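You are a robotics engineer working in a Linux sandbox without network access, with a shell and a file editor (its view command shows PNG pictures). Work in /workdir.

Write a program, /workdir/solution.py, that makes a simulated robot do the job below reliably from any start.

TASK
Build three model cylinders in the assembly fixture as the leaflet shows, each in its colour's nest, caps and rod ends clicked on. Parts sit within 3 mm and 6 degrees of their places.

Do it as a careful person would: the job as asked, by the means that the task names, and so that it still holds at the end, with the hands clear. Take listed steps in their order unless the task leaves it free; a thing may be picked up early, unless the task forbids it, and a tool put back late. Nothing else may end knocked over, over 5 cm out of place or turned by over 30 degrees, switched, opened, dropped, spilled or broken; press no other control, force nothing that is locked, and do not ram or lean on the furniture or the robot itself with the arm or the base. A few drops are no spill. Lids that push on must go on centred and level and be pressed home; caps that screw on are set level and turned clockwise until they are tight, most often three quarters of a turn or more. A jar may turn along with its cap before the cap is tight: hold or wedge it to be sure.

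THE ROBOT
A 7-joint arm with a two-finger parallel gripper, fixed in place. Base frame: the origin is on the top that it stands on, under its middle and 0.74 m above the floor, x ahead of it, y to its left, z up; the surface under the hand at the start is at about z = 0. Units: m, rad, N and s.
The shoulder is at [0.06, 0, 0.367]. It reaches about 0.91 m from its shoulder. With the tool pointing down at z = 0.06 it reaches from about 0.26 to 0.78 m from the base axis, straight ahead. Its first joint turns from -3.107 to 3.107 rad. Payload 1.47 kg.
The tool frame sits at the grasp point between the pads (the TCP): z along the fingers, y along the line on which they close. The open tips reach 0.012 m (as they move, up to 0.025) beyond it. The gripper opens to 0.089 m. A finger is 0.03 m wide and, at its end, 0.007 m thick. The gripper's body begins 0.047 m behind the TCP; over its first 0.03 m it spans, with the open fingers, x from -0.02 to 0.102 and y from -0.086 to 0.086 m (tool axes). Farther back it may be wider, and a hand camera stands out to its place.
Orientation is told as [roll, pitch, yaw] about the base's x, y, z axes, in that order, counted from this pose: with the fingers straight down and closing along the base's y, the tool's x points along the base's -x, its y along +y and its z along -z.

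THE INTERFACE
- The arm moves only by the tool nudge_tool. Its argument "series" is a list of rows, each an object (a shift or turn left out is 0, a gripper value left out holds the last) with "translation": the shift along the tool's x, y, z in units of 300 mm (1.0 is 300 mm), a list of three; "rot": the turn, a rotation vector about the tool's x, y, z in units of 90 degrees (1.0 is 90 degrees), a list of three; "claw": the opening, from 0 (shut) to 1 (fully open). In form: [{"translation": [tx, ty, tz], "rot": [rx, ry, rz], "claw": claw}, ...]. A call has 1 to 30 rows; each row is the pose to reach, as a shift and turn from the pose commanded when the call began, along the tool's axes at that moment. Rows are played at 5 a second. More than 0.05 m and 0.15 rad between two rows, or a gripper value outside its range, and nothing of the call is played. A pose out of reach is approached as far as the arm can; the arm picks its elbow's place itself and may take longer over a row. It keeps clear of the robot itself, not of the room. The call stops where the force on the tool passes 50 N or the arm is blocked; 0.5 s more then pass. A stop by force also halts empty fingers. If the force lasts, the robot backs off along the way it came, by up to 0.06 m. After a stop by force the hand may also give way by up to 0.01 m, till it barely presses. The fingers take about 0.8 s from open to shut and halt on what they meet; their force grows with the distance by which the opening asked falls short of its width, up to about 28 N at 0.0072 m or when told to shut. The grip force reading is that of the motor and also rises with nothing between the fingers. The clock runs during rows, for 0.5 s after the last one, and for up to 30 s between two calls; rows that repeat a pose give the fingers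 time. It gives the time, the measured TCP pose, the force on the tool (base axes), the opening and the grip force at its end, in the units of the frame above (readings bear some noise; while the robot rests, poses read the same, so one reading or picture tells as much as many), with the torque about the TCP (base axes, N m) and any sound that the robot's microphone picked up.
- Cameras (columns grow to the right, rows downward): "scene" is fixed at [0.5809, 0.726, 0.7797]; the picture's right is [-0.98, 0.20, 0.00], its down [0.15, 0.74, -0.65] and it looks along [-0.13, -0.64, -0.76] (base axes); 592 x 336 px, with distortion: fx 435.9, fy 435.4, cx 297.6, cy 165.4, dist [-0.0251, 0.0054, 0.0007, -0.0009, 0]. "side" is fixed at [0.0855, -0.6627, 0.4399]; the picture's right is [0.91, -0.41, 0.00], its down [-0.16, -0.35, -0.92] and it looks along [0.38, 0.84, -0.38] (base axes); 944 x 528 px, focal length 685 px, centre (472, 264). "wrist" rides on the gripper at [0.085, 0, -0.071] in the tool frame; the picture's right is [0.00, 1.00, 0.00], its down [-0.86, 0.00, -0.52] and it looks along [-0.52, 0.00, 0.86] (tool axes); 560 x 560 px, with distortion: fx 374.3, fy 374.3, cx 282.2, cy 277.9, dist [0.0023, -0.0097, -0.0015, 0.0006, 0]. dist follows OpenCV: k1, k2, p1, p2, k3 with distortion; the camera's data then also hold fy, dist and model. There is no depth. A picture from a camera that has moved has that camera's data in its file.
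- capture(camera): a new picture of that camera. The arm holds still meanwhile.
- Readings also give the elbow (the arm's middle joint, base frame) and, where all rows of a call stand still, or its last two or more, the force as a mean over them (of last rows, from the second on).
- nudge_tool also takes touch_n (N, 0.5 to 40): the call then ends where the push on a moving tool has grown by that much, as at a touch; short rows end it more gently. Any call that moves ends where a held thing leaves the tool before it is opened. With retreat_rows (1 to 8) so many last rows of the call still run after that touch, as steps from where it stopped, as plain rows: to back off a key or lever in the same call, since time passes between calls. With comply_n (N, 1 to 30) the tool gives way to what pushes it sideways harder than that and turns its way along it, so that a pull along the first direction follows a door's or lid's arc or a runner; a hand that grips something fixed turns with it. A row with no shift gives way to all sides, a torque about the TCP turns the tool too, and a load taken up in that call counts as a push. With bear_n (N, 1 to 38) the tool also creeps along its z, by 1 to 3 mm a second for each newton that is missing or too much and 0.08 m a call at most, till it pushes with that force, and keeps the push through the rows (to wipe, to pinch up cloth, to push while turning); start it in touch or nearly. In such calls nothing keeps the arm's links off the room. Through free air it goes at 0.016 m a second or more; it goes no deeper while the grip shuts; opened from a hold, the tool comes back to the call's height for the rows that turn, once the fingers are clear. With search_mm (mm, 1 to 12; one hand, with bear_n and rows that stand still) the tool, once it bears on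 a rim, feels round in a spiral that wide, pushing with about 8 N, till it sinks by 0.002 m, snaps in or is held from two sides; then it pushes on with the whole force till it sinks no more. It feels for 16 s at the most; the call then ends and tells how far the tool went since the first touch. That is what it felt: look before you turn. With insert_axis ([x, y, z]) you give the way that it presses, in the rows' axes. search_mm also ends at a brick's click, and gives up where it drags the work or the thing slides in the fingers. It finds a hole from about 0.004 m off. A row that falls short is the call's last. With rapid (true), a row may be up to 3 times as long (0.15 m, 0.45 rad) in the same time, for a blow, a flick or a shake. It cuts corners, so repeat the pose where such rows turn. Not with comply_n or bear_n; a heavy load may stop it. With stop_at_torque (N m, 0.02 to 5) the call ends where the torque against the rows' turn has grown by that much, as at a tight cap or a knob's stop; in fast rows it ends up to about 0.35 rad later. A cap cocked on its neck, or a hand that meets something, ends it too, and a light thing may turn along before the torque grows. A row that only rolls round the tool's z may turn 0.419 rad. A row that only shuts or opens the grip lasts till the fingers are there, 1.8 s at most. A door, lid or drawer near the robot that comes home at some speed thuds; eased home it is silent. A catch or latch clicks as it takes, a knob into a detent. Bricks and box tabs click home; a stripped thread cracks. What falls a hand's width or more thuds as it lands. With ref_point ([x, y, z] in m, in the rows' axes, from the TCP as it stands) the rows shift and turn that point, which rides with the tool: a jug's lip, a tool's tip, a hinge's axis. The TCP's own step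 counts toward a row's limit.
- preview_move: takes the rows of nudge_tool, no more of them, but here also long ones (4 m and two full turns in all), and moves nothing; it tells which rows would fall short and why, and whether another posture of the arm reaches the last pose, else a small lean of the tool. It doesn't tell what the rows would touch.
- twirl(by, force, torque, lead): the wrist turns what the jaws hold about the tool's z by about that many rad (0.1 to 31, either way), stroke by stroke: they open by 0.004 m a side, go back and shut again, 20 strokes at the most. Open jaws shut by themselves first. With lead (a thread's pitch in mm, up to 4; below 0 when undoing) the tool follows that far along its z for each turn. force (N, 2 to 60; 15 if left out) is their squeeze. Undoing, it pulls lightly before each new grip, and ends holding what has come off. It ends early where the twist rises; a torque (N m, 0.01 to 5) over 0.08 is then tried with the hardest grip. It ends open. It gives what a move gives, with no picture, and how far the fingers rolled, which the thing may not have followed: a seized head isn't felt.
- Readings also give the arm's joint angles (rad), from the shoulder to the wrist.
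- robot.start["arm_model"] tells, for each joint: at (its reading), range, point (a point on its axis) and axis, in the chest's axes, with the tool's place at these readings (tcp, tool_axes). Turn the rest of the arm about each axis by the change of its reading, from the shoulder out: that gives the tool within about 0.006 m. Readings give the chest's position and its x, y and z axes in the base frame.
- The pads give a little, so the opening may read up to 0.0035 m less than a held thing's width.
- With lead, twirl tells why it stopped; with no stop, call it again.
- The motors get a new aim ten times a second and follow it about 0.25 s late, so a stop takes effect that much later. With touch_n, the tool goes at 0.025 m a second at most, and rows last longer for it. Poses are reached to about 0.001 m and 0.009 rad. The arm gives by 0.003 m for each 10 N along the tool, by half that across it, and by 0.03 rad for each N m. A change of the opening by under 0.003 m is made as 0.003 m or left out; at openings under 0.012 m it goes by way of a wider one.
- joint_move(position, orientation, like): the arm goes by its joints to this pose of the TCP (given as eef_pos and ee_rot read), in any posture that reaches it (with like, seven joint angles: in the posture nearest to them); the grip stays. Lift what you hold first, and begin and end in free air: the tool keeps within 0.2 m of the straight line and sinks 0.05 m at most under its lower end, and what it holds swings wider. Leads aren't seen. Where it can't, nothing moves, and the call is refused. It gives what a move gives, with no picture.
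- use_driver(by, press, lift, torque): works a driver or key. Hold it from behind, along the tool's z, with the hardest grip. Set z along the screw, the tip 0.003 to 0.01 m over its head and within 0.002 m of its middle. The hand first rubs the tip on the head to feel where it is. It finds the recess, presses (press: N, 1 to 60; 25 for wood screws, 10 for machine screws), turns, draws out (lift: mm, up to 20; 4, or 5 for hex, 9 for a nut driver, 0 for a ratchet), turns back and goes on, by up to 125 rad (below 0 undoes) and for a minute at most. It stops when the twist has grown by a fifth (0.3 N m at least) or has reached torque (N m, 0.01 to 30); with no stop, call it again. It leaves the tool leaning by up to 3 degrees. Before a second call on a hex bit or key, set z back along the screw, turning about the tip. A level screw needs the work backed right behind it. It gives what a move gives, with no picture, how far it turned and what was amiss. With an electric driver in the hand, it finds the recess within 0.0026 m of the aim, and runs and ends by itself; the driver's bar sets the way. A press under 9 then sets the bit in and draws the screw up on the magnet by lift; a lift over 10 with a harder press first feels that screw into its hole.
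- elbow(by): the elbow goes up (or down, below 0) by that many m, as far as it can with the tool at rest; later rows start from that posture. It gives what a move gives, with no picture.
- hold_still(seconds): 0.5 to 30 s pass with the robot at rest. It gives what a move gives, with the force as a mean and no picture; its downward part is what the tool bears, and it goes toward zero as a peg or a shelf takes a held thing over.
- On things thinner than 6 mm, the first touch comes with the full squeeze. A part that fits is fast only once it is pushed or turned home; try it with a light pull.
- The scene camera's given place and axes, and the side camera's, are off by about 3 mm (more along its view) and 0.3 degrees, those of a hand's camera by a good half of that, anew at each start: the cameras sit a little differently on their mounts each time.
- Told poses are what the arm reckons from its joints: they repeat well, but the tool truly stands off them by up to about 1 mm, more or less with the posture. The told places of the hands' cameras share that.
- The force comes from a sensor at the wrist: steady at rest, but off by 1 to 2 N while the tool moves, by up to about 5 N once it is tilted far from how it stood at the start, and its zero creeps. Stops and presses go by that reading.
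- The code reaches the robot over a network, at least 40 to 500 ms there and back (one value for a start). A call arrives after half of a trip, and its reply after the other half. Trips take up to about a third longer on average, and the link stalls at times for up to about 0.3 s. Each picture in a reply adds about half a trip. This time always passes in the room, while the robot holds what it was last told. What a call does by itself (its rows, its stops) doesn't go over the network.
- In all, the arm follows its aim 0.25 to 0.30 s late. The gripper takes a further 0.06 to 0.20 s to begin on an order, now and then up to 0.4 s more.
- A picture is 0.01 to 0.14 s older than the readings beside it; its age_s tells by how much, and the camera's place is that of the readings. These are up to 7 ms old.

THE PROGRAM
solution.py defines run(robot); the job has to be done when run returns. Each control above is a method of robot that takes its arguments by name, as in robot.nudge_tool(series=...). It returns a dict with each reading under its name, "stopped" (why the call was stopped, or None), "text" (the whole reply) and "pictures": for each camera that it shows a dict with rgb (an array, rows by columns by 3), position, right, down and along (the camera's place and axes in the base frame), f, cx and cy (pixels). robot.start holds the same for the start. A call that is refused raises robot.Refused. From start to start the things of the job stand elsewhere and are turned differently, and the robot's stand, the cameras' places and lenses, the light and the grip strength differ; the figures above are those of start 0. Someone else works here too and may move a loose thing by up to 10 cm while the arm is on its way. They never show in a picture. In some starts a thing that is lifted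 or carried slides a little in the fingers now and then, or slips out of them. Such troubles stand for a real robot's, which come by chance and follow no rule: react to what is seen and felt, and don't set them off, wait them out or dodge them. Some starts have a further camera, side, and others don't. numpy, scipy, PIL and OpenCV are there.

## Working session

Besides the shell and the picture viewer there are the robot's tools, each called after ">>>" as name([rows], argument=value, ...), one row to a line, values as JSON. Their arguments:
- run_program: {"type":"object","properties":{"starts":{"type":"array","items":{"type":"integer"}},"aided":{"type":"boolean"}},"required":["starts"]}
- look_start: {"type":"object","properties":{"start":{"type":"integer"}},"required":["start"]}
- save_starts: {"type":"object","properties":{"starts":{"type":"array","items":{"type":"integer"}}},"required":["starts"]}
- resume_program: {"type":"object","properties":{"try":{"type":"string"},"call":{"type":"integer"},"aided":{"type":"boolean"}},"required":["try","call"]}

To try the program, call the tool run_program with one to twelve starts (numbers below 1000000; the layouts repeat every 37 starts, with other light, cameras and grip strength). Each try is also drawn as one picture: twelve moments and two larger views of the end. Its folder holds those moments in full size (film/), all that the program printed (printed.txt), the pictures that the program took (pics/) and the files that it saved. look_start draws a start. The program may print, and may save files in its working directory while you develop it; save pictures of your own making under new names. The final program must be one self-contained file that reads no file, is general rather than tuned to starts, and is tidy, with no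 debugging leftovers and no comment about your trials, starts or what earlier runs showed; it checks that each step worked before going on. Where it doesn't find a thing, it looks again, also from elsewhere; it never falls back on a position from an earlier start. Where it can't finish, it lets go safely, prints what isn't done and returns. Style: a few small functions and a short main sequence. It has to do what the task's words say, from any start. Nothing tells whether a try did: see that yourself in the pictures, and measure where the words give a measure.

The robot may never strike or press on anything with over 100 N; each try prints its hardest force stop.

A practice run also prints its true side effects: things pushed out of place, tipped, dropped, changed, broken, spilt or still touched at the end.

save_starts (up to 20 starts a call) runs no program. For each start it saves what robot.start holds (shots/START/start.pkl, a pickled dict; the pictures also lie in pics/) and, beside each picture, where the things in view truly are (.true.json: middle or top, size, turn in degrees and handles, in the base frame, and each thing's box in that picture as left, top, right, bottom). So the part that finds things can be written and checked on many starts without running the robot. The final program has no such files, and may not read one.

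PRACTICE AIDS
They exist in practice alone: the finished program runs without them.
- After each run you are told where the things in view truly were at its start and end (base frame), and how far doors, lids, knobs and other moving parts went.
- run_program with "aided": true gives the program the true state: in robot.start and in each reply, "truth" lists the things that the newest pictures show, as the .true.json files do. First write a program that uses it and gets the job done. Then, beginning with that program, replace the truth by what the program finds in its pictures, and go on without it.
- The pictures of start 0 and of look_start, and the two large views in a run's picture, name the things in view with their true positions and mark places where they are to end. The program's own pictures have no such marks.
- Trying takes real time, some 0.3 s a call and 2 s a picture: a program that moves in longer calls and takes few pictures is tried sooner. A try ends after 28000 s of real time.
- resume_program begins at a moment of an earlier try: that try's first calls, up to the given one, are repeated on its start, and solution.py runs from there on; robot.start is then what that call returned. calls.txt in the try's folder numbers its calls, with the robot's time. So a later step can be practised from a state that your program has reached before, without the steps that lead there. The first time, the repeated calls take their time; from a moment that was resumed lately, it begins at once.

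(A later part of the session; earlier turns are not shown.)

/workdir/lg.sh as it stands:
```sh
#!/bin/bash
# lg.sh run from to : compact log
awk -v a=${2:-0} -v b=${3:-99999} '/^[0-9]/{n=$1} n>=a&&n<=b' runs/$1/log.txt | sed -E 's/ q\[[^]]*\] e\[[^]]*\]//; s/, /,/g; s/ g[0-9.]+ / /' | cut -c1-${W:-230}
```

>>> run_program(starts=[0,10,18])

```text
start 0: the program ran to its end; ended at 576 s after 338 calls; force stops 0; side effects: none; picture: runs/014_start0/film.png
truly, at the start (base frame, m): red housing middle [0.704, 0.234, 0.013], turned -140.0 degrees; large piston middle [0.358, 0.404, 0.024], turned -178.0 degrees; short spring middle [0.233, -0.001, 0.006], turned -58.0 degrees; black housing middle [0.528, 0.289, 0.013], turned -172.0 degrees; small piston middle [0.41, 0.202, 0.024], turned 101.0 degrees; short spring middle [0.755, 0.185, 0.006], turned -48.0 degrees; silver housing middle [0.57, 0.09, 0.013], turned -150.0 degrees; large piston middle [0.613, 0.243, 0.024], turned 103.0 degrees; short spring middle [0.353, 0.224, 0.006], turned -114.0 degrees; blue cap middle [0.505, 0.017, 0.006], turned -101.0 degrees; rod end middle [0.155, -0.121, 0.009], turned -47.0 degrees; blue cap middle [0.346, -0.039, 0.006], turned 166.0 degrees; rod end middle [0.448, -0.071, 0.009], turned 144.0 degrees; blue cap middle [0.388, -0.137, 0.006], turned -88.0 degrees; rod end middle [0.296, 0.081, 0.009], turned 173.0 degrees
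truly, at the end (base frame, m): red housing middle [0.494, 0.178, 0.022], turned 153.0 degrees; large piston middle [0.389, 0.072, 0.037], turned 84.0 degrees; short spring middle [0.493, 0.179, 0.025], turned -106.0 degrees; black housing middle [0.441, 0.125, 0.022], turned 113.0 degrees; small piston middle [0.442, 0.125, 0.037], turned 27.0 degrees; short spring middle [0.442, 0.124, 0.025], turned -120.0 degrees; silver housing middle [0.388, 0.072, 0.022], turned 157.0 degrees; large piston middle [0.495, 0.179, 0.037], turned 35.0 degrees; short spring middle [0.39, 0.071, 0.025], turned 171.0 degrees; blue cap middle [0.441, 0.125, 0.037], turned -146.0 degrees; rod end middle [0.495, 0.179, 0.061], turned -88.0 degrees; blue cap middle [0.494, 0.178, 0.037], turned 128.0 degrees; rod end middle [0.389, 0.072, 0.061], turned 107.0 degrees; blue cap middle [0.388, 0.072, 0.037], turned -111.0 degrees; rod end middle [0.442, 0.125, 0.061], turned 106.0 degrees; leaflet middle [0.662, -0.096, 0.133], turned -135.0 degrees

start 10: the program ran to its end; ended at 116 s after 71 calls; force stops 0; side effects: none; picture: runs/014_start10/film.png
truly, at the start (base frame, m): red housing middle [0.672, 0.099, 0.013], turned 159.0 degrees; large piston middle [0.614, 0.45, 0.024], turned -30.0 degrees; short spring middle [0.331, -0.119, 0.006], turned -107.0 degrees; black housing middle [0.729, 0.238, 0.013], turned -1.0 degrees; small piston middle [0.871, 0.22, 0.024], turned -36.0 degrees; short spring middle [0.671, 0.281, 0.006], turned 174.0 degrees; silver housing middle [0.554, 0.335, 0.013], turned 63.0 degrees; large piston middle [0.523, 0.403, 0.024], turned 124.0 degrees; short spring middle [0.545, 0.016, 0.006], turned -89.0 degrees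; blue cap middle [0.351, 0.227, 0.006], turned -97.0 degrees; rod end middle [0.423, 0.197, 0.009], turned -94.0 degrees; blue cap middle [0.457, -0.05, 0.006], turned -85.0 degrees; rod end middle [0.293, 0.034, 0.009], turned 41.0 degrees; blue cap middle [0.418, -0.121, 0.006], turned -177.0 degrees; rod end middle [0.5, 0.04, 0.009], turned 14.0 degrees
truly, at the end (base frame, m): red housing middle [0.579, 0.186, 0.029], turned 70.0 degrees; large piston middle [0.614, 0.45, 0.024], turned -30.0 degrees; short spring middle [0.331, -0.119, 0.006], turned -107.0 degrees; black housing middle [0.729, 0.238, 0.013], turned -1.0 degrees; small piston middle [0.871, 0.22, 0.024], turned -36.0 degrees; short spring middle [0.671, 0.281, 0.006], turned 174.0 degrees; silver housing middle [0.554, 0.335, 0.013], turned 63.0 degrees; large piston middle [0.523, 0.403, 0.024], turned 124.0 degrees; short spring middle [0.545, 0.016, 0.006], turned -89.0 degrees; blue cap middle [0.351, 0.227, 0.006], turned -97.0 degrees; rod end middle [0.423, 0.197, 0.009], turned -94.0 degrees; blue cap middle [0.457, -0.05, 0.006], turned -85.0 degrees; rod end middle [0.293, 0.034, 0.009], turned 41.0 degrees; blue cap middle [0.418, -0.121, 0.006], turned -177.0 degrees; rod end middle [0.5, 0.04, 0.009], turned 14.0 degrees
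Not done: no red housing is to be found

start 18: the program ran to its end; ended at 695 s after 372 calls; force stops 0; side effects: none; picture: runs/014_start18/film.png
truly, at the start (base frame, m): red housing middle [0.391, -0.377, 0.013], turned 157.0 degrees; large piston middle [0.649, -0.281, 0.024], turned 15.0 degrees; short spring middle [0.656, -0.375, 0.006], turned -138.0 degrees; black housing middle [0.38, -0.056, 0.013], turned -124.0 degrees; small piston middle [0.318, -0.142, 0.024], turned 36.0 degrees; short spring middle [0.594, -0.275, 0.006], turned -123.0 degrees; silver housing middle [0.534, -0.167, 0.013], turned -128.0 degrees; large piston middle [0.226, -0.297, 0.024], turned -156.0 degrees; short spring middle [0.361, -0.322, 0.006], turned 10.0 degrees; blue cap middle [0.141, -0.366, 0.006], turned -121.0 degrees; rod end middle [0.151, 0.011, 0.009], turned -28.0 degrees; blue cap middle [0.106, -0.224, 0.006], turned 126.0 degrees; rod end middle [0.193, -0.035, 0.009], turned 23.0 degrees; blue cap middle [0.003, -0.4, 0.006], turned 35.0 degrees; rod end middle [0.318, -0.283, 0.009], turned -75.0 degrees
truly, at the end (base frame, m): red housing middle [0.426, -0.224, 0.022], turned 112.0 degrees; large piston middle [0.426, -0.224, 0.037], turned -52.0 degrees; short spring middle [0.351, -0.224, 0.025], turned 162.0 degrees; black housing middle [0.351, -0.223, 0.022], turned 154.0 degrees; small piston middle [0.351, -0.224, 0.037], turned -24.0 degrees; short spring middle [0.276, -0.224, 0.025], turned -179.0 degrees; silver housing middle [0.275, -0.223, 0.022], turned 165.0 degrees; large piston middle [0.276, -0.224, 0.037], turned 174.0 degrees; short spring middle [0.425, -0.225, 0.025], turned -34.0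 degrees; blue cap middle [0.351, -0.224, 0.038], turned -136.0 degrees; rod end middle [0.276, -0.224, 0.061], turned -162.0 degrees; blue cap middle [0.275, -0.223, 0.037], turned 111.0 degrees; rod end middle [0.426, -0.224, 0.061], turned -53.0 degrees; blue cap middle [0.426, -0.224, 0.038], turned 42.0 degrees; rod end middle [0.351, -0.224, 0.061], turned -75.0 degrees; leaflet middle [0.27, -0.53, 0.133], turned 179.0 degrees
```

```bash
cd /workdir
W=330 ./lg.sh 014_start10 30 48; grep -h '^## \(inhand\|lowered\|seated\)' runs/014_start0/log.txt | cut -c4- | paste - - - | sed -E 's/([0-9]\.[0-9]{2})[0-9]+\]/\1]/g; s/(\.[0-9]{4})[0-9]+/\1/g; s/(lowered|seated) [a-z ]+/\1 /g;s/inhand //'
```

```text
30 capture #14 look<look_from<survey {'camera': 'wrist'} taken
## plan red housing [0.6709,0.0996,0.0] 0.7895 (array([0.6709,0.0996,0.0339]),np.float64(-0.03),0) 0.005
31 t52.8 nudge move<travel<look_closely  p[0.6714,0.0995,0.1088] r[0.0,0.005,-2.016] F[0.5,0.2,0.2] w0.0519 
32 capture #15 look<look_closely<pick {'camera': 'wrist'} taken
33 t55.3 nudge move<look_closely<pick  p[0.6711,0.0996,0.1092] r[0.0,0.002,-3.014] F[0.0,0.0,0.1] w0.0519 
34 capture #16 look<look_closely<pick {'camera': 'wrist'} taken
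## plan red housing [0.6716,0.0997,0.0] 0.7544 (array([0.6716,0.0997,0.0339]),np.float64(-0.03),0) 0.005
35 t60.6 nudge move<pick<fetch {'touch_n': 6} p[0.6723,0.0997,0.0343] r[-0.002,0.002,-3.014] F[-0.1,-0.4,0.4] w0.0519 
36 t62.4 nudge grip<pick<fetch  p[0.6722,0.0997,0.0343] r[0.0,0.002,-3.014] F[0.0,-0.3,0.6] w0.0398 
37 t64.0 nudge move<pick<fetch  p[0.6717,0.0996,0.1091] r[0.0,0.002,-3.012] F[0.1,-0.3,-0.5] w0.0398 
38 t66.6 nudge move<travel<insert  p[0.5631,0.1784,0.1139] r[0.002,0.0,2.351] F[0.4,-0.2,-0.1] w0.0 ['stopped in row 11: the held thing left the tool; the commanded pose is now the measured one']
39 t70.6 nudge move<look_from<survey  p[0.4436,0.2708,0.2515] r[0.002,0.229,-2.527] F[0.3,-0.1,0.3] w0.0889 
40 capture #17 look<look_from<survey {'camera': 'wrist'} taken
41 t72.6 nudge move<look_from<survey  p[0.5394,0.3746,0.2349] r[-0.002,0.539,-2.479] F[0.2,-0.4,0.3] w0.0889 
42 capture #18 look<look_from<survey {'camera': 'wrist'} taken
43 t75.0 nudge move<look_from<survey  p[0.6742,0.2188,0.2326] r[-0.002,0.653,-2.803] F[0.3,0.0,0.5] w0.0889 
44 capture #19 look<look_from<survey {'camera': 'wrist'} taken
45 t77.1 nudge move<look_from<survey  p[0.5839,0.1007,0.2435] r[0.002,0.374,-2.953] F[0.2,0.1,0.1] w0.0889 
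46 capture #20 look<look_from<survey {'camera': 'wrist'} taken
47 t79.2 nudge move<look_from<survey  p[0.484,-0.0349,0.2578] r[-0.003,0.141,3.061] F[0.5,-0.3,0.7] w0.0889 
48 capture #21 look<look_from<survey {'camera': 'wrist'} taken
red housing [-0.0001, 0.0, 0.03] [0.5889, -0.2388, -0.00] 0.7818	lowered 0.0006 [0.1508, -0.55]	seated [-0.1132, 0.401, -8.99] 0.8418 False
black housing [0.0001, 0.0, 0.03] [0.3505, -0.2309, -0.00] 0.7674	lowered 0.0002 [0.1967, -0.13]	seated [0.337, -0.0597, -9.00] 0.7628 False
silver housing [-0.0, 0.0, 0.03] [1.0613, -0.4134, -0.00] 0.7231	lowered 0.0001 [0.0611, -0.13]	seated [0.3868, 0.0298, -9.00] 0.8705 False
large piston [-0.0, 0.0, 0.05] [1.0881, -0.236, -0.00] 0.4803	lowered 0.0045 [0.398, -0.10]	seated [1.1427, -0.0219, -13.00] 0.4501 False
small piston [-0.0001, -0.0, 0.05] [0.4444, -0.14, -0.00] 0.4361	lowered -0.0002 [0.469, 0.29]	seated [-0.8034, 0.0751, -12.99] 0.485 False
large piston [-0.0001, -0.0, 0.05] [0.5279, -0.3325, -0.00] 0.4618	lowered -0.0001 [-0.3089, -0.16]	seated [-0.235, 0.4157, -12.99] 0.4135 False
spring [-0.0048, -0.0, 0.02] [-0.1903, 0.4258, -0.00] 0.6610	lowered -0.0006 [-0.351, 0.14]	seated [-1.6698, 0.4585, -18.99] 0.7288 False
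spring [0.0001, -0.0, 0.02] [0.1106, 0.0703, 0.00] 0.5713	lowered -0.0 [0.1181, -0.05]	seated [-0.4253, 0.2773, -18.99] 0.6769 False
spring [-0.0002, -0.0, 0.02] [0.0263, 0.1293, 0.0] 0.6610	lowered -0.0006 [0.2384, -0.00]	seated [-0.7815, 0.466, -18.99] 0.6971 False
cap [0.0002, -0.0, 0.02] [0.4285, -0.0986, -0.00] 0.9232	lowered 0.001 [0.4355, 0.26]	seated [0.2379, -1.01, -31.00] 0.8401 True
cap [-0.0002, -0.0, 0.02] [0.1441, -0.1763, -0.00] 0.9166	lowered 0.0012 [0.3371, 0.52]	seated [0.112, -0.9871, -31.00] 0.8221 True
cap [-0.0002, 0.0, 0.02] [0.6405, -0.1259, -0.00] 0.9762	lowered 0.0008 [0.3164, 0.21]	seated [0.633, -0.3752, -31.00] 0.8366 True
rod end [-0.0001, 0.0, 0.02] [0.2255, 0.617, 0.00] 0.3122	lowered 0.0005 [0.5263, 0.17]	seated [0.8921, -0.8515, -52.51] 0.6981 True
rod end [-0.0001, -0.0, 0.02] [0.4875, 0.2898, 0.00] 0.3928	lowered 0.0006 [0.5725, 0.89]	seated [1.2104, -1.2019, -52.50] 0.7404 True
rod end [-0.0001, 0.0, 0.02] [0.0691, -0.0297, -0.00] 0.4530	lowered 0.0004 [0.2871, 0.24]	seated [1.8285, -0.2917, -52.50] 0.7797 True
```

```bash
cd /workdir && grep -h '^## \(inhand\|lowered\|seated\)' runs/014_start18/log.txt | cut -c4- | paste - - - | sed -E 's/([0-9]\.[0-9]{2})[0-9]+\]/\1]/g; s/(\.[0-9]{4})[0-9]+/\1/g; s/(lowered|seated) [a-z ]+/\1 /g;s/inhand //'; grep -h "\['" runs/014_start{0,18}/log.txt | grep -v 'changed by as much\|^##' | sed -E 's/ q\[[^]]*\] e\[[^]]*\]//; s/, /,/g' | cut -c1-260 | head -20; grep -h 'previ' runs/014_start{0,18}/log.txt | cut -c1-200 | awk '{$1="";$3="";$4="";print}' | sort | uniq -c | sort -rn | head
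```

```text
red housing [-0.0001, 0.0, 0.03] [-0.4859, 0.1702, 0.00] 0.7610	lowered 0.0004 [0.121, -0.24]	seated [0.1424, -0.0997, -9.00] 0.8532 False
black housing [-0.0001, 0.0, 0.03] [-0.0421, 0.2205, -0.00] 0.7710	lowered 0.0001 [0.4209, -0.15]	seated [0.4116, -0.2778, -9.00] 0.7785 False
silver housing [-0.0001, 0.0, 0.03] [-0.3602, 0.2185, 0.00] 0.6832	lowered 0.0003 [0.2209, -0.67]	seated [0.5174, -0.1517, -9.00] 0.8228 False
large piston [0.0002, -0.0, 0.05] [0.1865, 0.1456, -0.00] 0.4487	lowered -0.0 [0.4207, -0.63]	seated [0.5889, -0.3454, -13.00] 0.5006 False
small piston [0.0002, -0.0, 0.05] [1.3292, -0.1482, -0.00] 0.3057	lowered -0.0004 [-0.0793, -0.40]	seated [-0.2152, 0.2477, -12.99] 0.4973 False
large piston [0.0002, 0.0, 0.05] [0.6388, 0.1291, -0.00] 0.4659	lowered 0.0003 [0.2207, -0.16]	seated [-2.2815, -0.2381, -12.99] 0.5252 False
spring [0.0003, -0.0, 0.02] [-0.758, 0.1911, 0.00] 0.5055	lowered -0.0012 [-0.0794, 0.23]	seated [-0.8161, 0.8762, -18.99] 0.8008 False
spring [0.0001, 0.0, 0.02] [0.0548, 0.3853, 0.00] 0.5494	lowered -0.0007 [-0.2792, 0.09]	seated [-0.1037, 0.0823, -19.00] 0.6123 False
spring [-0.0, -0.0, 0.02] [0.2518, 0.4322, 0.00] 0.7032	lowered -0.0005 [0.5208, 0.45]	seated [-0.1161, -0.1288, -19.0] 0.6411 False
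cap [-0.0001, 0.0, 0.02] [-0.1691, 0.1837, 0.00] 0.8632	lowered 0.0017 [0.1209, -0.58]	seated [0.1254, -0.935, -31.00] 0.8567 False
cap [0.0001, 0.0, 0.02] [-0.6514, 0.1777, 0.00] 0.9552	lowered 0.0011 [0.7207, -0.43]	seated [-0.1807, -0.7482, -31.00] 0.8617 False
cap [-0.0001, 0.0, 0.02] [-0.7181, 0.128, 0.00] 0.901	lowered 0.0016 [-0.1791, -0.60]	seated [-0.502, -0.3708, -30.99] 0.814 True
rod end [0.0, -0.0, 0.02] [-0.274, 0.8119, -0.00] 0.3734	lowered 0.0007 [0.5208, -0.59]	seated [0.5927, -1.0675, -52.49] 0.7514 True
rod end [-0.0002, -0.0, 0.02] [-0.4403, 0.2716, 0.00] 0.4196	lowered 0.0009 [0.021, -0.27]	seated [0.7095, -0.8658, -52.50] 0.7826 True
rod end [0.0001, -0.0, 0.02] [-0.41, 0.3285, 0.00] 0.4781	lowered 0.0057 [0.6208, -0.14]	inhand rod end [0.0001, -0.0, 0.02] [-0.565, 0.477, 0.00] 0.4569
lowered 0.0005 [0.7207, -0.08]	seated [1.151, -0.5265, -52.50] 0.7913 True	
112 t210.3 elbow raise_elbow<look_from<survey {'by': 0.2} p[0.3127,-0.2109,0.2749] r[0.002,-0.073,2.444] F[-0.1,-0.4,-0.6] w0.0888 g0.0 ['out of reach,approached as far as the arm can: row 1']
165 t262.6 elbow raise_elbow<travel<pick {'by': 0.2} p[0.2353,0.0024,0.1039] r[0.0,-0.003,1.349] F[0.2,0.1,-0.4] w0.0275 g0.0 ['out of reach,approached as far as the arm can: row 1']
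170 t277.4 elbow raise_elbow<travel<insert {'by': 0.2} p[0.497,0.1745,0.1076] r[0.002,-0.003,2.36] F[0.0,-0.2,-0.6] w0.0168 g27.6 ['out of reach,approached as far as the arm can: row 1']
178 t289.7 elbow raise_elbow<travel<look_closely {'by': 0.2} p[0.7195,0.174,0.1515] r[-0.002,0.255,-2.882] F[0.0,0.0,-0.5] w0.028 g0.1 ['out of reach,approached as far as the arm can: row 1']
186 t303.1 elbow raise_elbow<travel<set_down {'by': 0.2} p[0.6705,0.1468,0.1021] r[0.0,0.251,-2.899] F[-0.1,-0.1,-0.5] w0.0168 g28.0 ['out of reach,approached as far as the arm can: row 1']
192 t315.1 elbow raise_elbow<travel<look_closely {'by': 0.2} p[0.6949,0.1529,0.102] r[-0.003,-0.002,2.401] F[-0.1,-0.2,-0.4] w0.0275 g0.0 ['out of reach,approached as far as the arm can: row 1']
200 t331.2 elbow raise_elbow<travel<insert {'by': 0.2} p[0.4407,0.125,0.1069] r[0.004,0.005,2.356] F[-0.1,-0.2,-0.5] w0.0163 g28.1 ['out of reach,approached as far as the arm can: row 1']
208 t345.8 elbow raise_elbow<travel<look_closely {'by': 0.2} p[0.3531,0.2272,0.1025] r[-0.004,0.0,-1.489] F[-0.1,-0.1,-0.4] w0.0275 g0.0 ['out of reach,approached as far as the arm can: row 1']
230 t387.4 elbow raise_elbow<travel<insert {'by': 0.2} p[0.4928,0.1782,0.1083] r[0.0,-0.002,2.356] F[-0.1,0.0,-0.6] w0.0397 g27.6 ['out of reach,approached as far as the arm can: row 1']
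235 t395.1 nudge move<insert<build_in  p[0.4941,0.1785,0.0591] r[0.0,0.0,2.358] F[-5.1,-2.8,17.5] w0.0397 g27.5 ['heard: snap']
240 t404.8 elbow raise_elbow<travel<look_closely {'by': 0.2} p[0.5043,0.0168,0.1055] r[0.0,-0.005,-2.14] F[0.1,0.0,-0.7] w0.0515 g0.1 ['out of reach,approached as far as the arm can: row 1']
251 t426.2 nudge move<insert<build_in {'touch_n': 24} p[0.4414,0.1253,0.0592] r[0.002,0.002,2.358] F[-3.6,-1.7,18.9] w0.0392 g27.5 ['heard: snap']
267 t455.5 nudge move<insert<build_in {'touch_n': 24} p[0.3879,0.0719,0.0586] r[-0.005,0.002,2.353] F[-4.4,0.4,20.6] w0.04 g28.2 ['heard: snap']
276 t466.3 elbow raise_elbow<travel<look_closely {'by': 0.2} p[0.2205,-0.122,0.1451] r[0.007,-0.452,-3.141] F[0.0,0.1,-0.6] w0.0301 g0.1 ['out of reach,approached as far as the arm can: row 1']
301 t511.8 nudge move<insert<build_in {'touch_n': 24} p[0.4953,0.1784,0.0795] r[-0.003,0.002,2.36] F[-2.4,-1.0,13.9] w0.0176 g27.7 ['heard: snap']
317 t542.0 nudge move<insert<build_in {'touch_n': 24} p[0.4421,0.1253,0.0792] r[-0.004,-0.003,2.363] F[-2.5,-0.7,16.5] w0.0179 g27.3 ['heard: snap']
333 t568.8 nudge move<insert<build_in {'touch_n': 24} p[0.389,0.0719,0.0795] r[-0.007,0.002,2.353] F[-3.1,-0.5,16.4] w0.0179 g27.7 ['heard: snap']
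38 t67.7 elbow raise_elbow<look_from<survey {'by': 0.2} p[0.314,-0.1183,0.2903] r[-0.005,-0.229,2.705] F[-0.1,-0.4,0.1] w0.0887 g0.1 ['out of reach,approached as far as the arm can: row 1']
69 t135.7 elbow raise_elbow<travel<look_closely {'by': 0.2} p[0.534,-0.1675,0.1085] r[-0.004,-0.003,-2.538] F[0.5,0.2,-0.2] w0.052 g0.0 ['out of reach,approached as far as the arm can: row 1']
140 t274.4 elbow raise_elbow<travel<look_closely {'by': 0.2} p[0.5923,-0.2753,0.102] r[0.0,-0.002,-2.667] F[0.7,-0.5,-0.3] w0.0279 g0.0 ['out of reach,approached as far as the arm can: row 1']
     23  preview_move   every row is in reach
      2  preview_move   would fall short: row 5 (row 5: the arm would meet the robot's body; short by 0.01 m and 0.105 rad; another posture of the arm reaches the last po
      2  preview_move   would fall short: row 4 (row 4: the arm would meet the robot's body; short by 0.007 m and 0.052 rad; another posture of the arm reaches the last p
      2  preview_move   would fall short: row 2 (row 2: the arm would meet the robot's body; short by 0.02 m and 0.017 rad; another posture of the arm reaches the last po
      2  preview_move   would fall short: row 2 (row 2: the arm would meet the robot's body; short by 0.018 m and 0.035 rad; another posture of the arm reaches the last p
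      2  preview_move   would fall short: row 2 (row 2: the arm would meet the robot's body; short by 0.012 m and 0.052 rad; another posture of the arm reaches the last p
      1  preview_move   would fall short: row 6 (row 6: the arm would meet the robot's body; short by 0.01 m and 0.122 rad; another posture of the arm reaches the last po
      1  preview_move   would fall short: row 5 (row 5: the arm would meet the robot's body; short by 0.01 m and 0.122 rad; another posture of the arm reaches the last po
      1  preview_move   would fall short: row 4 (row 4: the arm would meet the robot's body; short by 0.007 m and 0.07 rad; another posture of the arm reaches the last po
      1  preview_move   would fall short: row 3 (row 3: the arm would meet the robot's body; short by 0.018 m and 0.14 rad; another posture of the arm reaches the last po
```

```bash
cd /workdir && grep -n 'lowered large piston 0.0045' -B3 -A4 runs/014_start0/log.txt | sed -E 's/ q\[[^]]*\] e\[[^]]*\]//; s/, /,/g' | cut -c1-170;  grep -n 'lowered rod end 0.0057' -B2 -A1 runs/014_start18/log.txt | sed -E 's/ q\[[^]]*\] e\[[^]]*\]//; s/, /,/g' | cut -c1-170; grep -n 'lowered cap' -B1 -A3 runs/014_start18/log.txt | sed -E 's/ q\[[^]]*\] e\[[^]]*\]//; s/, /,/g' | cut -c1-170; python3 - <<'E'
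import re,numpy as np
for r in ('014_start0','014_start18'):
    A=[]
    for l in open(f'/workdir/runs/{r}/log.txt'):
        m=re.search(r'^(\d+) \S+ (\S+).* p\[(.*?)\].* q\[(.*?)\] e\[(.*?)\]',l)
        if m:
            p,q,e=[np.array(eval(x)) for x in m.groups()[2:]]; b=np.arctan2(p[1],p[0]-.06)
            A.append((int(m[1]),m[2][0],round((e[:2]-[.06,0])@[-np.sin(b),np.cos(b)]*100),e[2],*q))
    print([(a[0],a[2]) if a[1]!='e' else ('E',a[2]) for a,n in zip(A,A[1:]) if a[1]=='e' or n[1]=='e'])
    Q=np.array([a[3:] for a in A]); print(Q.min(0).round(2),Q.max(0).round(2))
E
```

```text
100-## inhand large piston [-0.0,0.0,0.053] [1.0881,-0.236,-0.0024] 0.48030000925064087
101-82 t160.9 nudge move<insert<build_in  p[0.4929,0.1778,0.0922] r[0.0,0.0,2.36] F[0.2,-0.2,-0.3] w0.0096 g27.9 
102-83 t163.6 nudge move<insert<build_in {'touch_n': 5} p[0.4936,0.1776,0.0705] r[0.0,0.0,2.36] F[0.0,-0.3,0.7] w0.0096 g27.9 ['stopped in row 10: the force on the tool c
103:## lowered large piston 0.0045 [0.398,-0.1003]
104-84 t165.1 nudge grip<let_go<insert  p[0.4936,0.1776,0.0704] r[0.0,0.002,2.36] F[0.1,-0.3,-0.1] w0.0216 g0.0 
105-85 t166.7 nudge move<let_go<insert  p[0.4933,0.1774,0.1149] r[0.0,0.002,2.36] F[-0.1,-0.1,-0.5] w0.0216 g0.0 
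106-86 capture #30 look<insert<build_in {'camera': 'wrist'} taken
107-## seated large piston [1.1427,-0.0219,-13.0021] 0.4501 False
431-348 t652.5 nudge move<insert<build_in  p[0.2749,-0.2238,0.0934] r[-0.004,-0.002,1.572] F[0.5,0.3,-0.1] w0.018 g27.7 
432-349 t654.3 nudge move<insert<build_in {'touch_n': 5} p[0.2755,-0.2236,0.0862] r[0.003,0.002,1.572] F[0.5,0.4,0.0] w0.018 g28.4 ['stopped in row 5: the force on the to
433:## lowered rod end 0.0057 [0.6208,-0.1468]
434-350 t655.7 nudge move<insert<build_in  p[0.2743,-0.2232,0.1087] r[-0.005,0.0,1.571] F[0.7,0.3,-0.1] w0.018 g28.0 
243-192 t377.6 nudge move<insert<build_in {'touch_n': 5} p[0.425,-0.2243,0.0618] r[-0.002,0.0,1.573] F[0.2,0.2,0.6] w0.0401 g27.6 ['stopped in row 13: the force on the to
244:## lowered cap 0.0017 [0.1209,-0.5877]
245-193 t379.6 nudge move<insert<build_in {'touch_n': 24} p[0.4262,-0.2248,0.0599] r[-0.005,0.002,1.572] F[-3.7,2.6,17.0] w0.0401 g28.3 
246-194 t380.9 nudge move<insert<build_in  p[0.4264,-0.2247,0.06] r[0.002,0.0,1.571] F[-2.4,1.6,15.2] w0.0401 g28.0 
247-195 t383.1 nudge grip<let_go<insert  p[0.426,-0.2246,0.0604] r[0.002,0.0,1.571] F[0.5,-0.1,0.0] w0.052 g0.1 
--
264-208 t409.4 nudge move<insert<build_in {'touch_n': 5} p[0.3506,-0.2239,0.0609] r[0.0,-0.002,1.567] F[0.4,0.2,0.6] w0.0401 g27.8 ['stopped in row 13: the force on the t
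265:## lowered cap 0.0011 [0.7207,-0.4331]
266-209 t411.4 nudge move<insert<build_in {'touch_n': 24} p[0.3512,-0.2243,0.0593] r[-0.002,0.0,1.567] F[-2.4,2.4,17.0] w0.0401 g28.5 
267-210 t412.6 nudge move<insert<build_in  p[0.3512,-0.2244,0.0593] r[-0.002,0.0,1.567] F[-2.4,2.4,17.0] w0.0401 g27.6 
268-211 t415.0 nudge grip<let_go<insert  p[0.3509,-0.2242,0.0598] r[0.0,-0.002,1.567] F[0.7,-0.1,-0.3] w0.052 g0.1 
--
288-227 t442.6 nudge move<insert<build_in {'touch_n': 5} p[0.2747,-0.2242,0.0617] r[0.0,-0.002,1.571] F[0.6,0.0,0.8] w0.0401 g28.0 ['stopped in row 13: the force on the t
289:## lowered cap 0.0016 [-0.1791,-0.6069]
290-228 t444.6 nudge move<insert<build_in {'touch_n': 24} p[0.2752,-0.2242,0.0585] r[0.002,0.002,1.571] F[-1.5,0.6,17.4] w0.0401 g29.0 ['heard: snap']
291-229 t445.9 nudge move<insert<build_in  p[0.2754,-0.2242,0.0586] r[0.002,0.002,1.571] F[-1.0,-0.1,13.6] w0.0401 g27.7 
292-230 t447.7 nudge grip<let_go<insert  p[0.2754,-0.2239,0.0587] r[0.0,-0.002,1.571] F[0.7,0.0,-0.4] w0.052 g0.0 
[(111, -10), ('E', -3), (164, -21), ('E', -21), (169, -25), ('E', -6), (177, -13), ('E', -6), (185, -13), ('E', -9), (191, -10), ('E', -8), (199, -11), ('E', -5), (207, -19), ('E', -8), (229, -11), ('E', -6), (239, -19), ('E', -4), (275, -16), ('E', -4)]
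[ 0.41 -0.41 -1.31 -2.75  1.04 -2.   -0.16 -2.39] [0.66 3.05 1.19 0.46 3.16 1.18 1.37 2.6 ]
[(37, 9), ('E', 8), (68, -14), ('E', -6), (139, -12), ('E', -3), (223, -9), ('E', -4), (234, -10), ('E', -4), (243, -10), ('E', -3), (283, -15), ('E', -3), (288, -13), ('E', -7), (291, -15), ('E', -3), (296, -15), ('E', -3), (301, -13), ('E', -6), (304, -14), ('E', -2), (309, -13), ('E', -4), (314, -13), ('E', -7), (317, -15), ('E', -4), (322, -14), ('E', -7), (332, -9), ('E', -4), (338, -15), ('E', -11)]
[ 0.39 -2.35 -0.93 -0.68  0.82 -0.93 -1.37 -3.02] [0.67 0.05 1.31 1.61 3.08 3.05 1.55 2.3 ]
```

```bash
cd /workdir; ls; wc -l src/*
```

```text
__pycache__
base.py
build.sh
cam.py
dev.py
lg.sh
mont.py
off.py
pics
runs
shots
solution.py
src
start0
t1.py
t10.py
t2.py
t3.py
t4.py
t5.py
t6.py
t6b.py
t7.py
t8.py
t9.py
tr.py
vis.py
  133 src/10_head.py
   82 src/20_view.py
   56 src/30_fixture.py
  137 src/40_parts.py
   70 src/50_bench.py
   96 src/60_arm.py
   73 src/70_plan.py
   68 src/80_look.py
  170 src/90_job.py
  885 total
```

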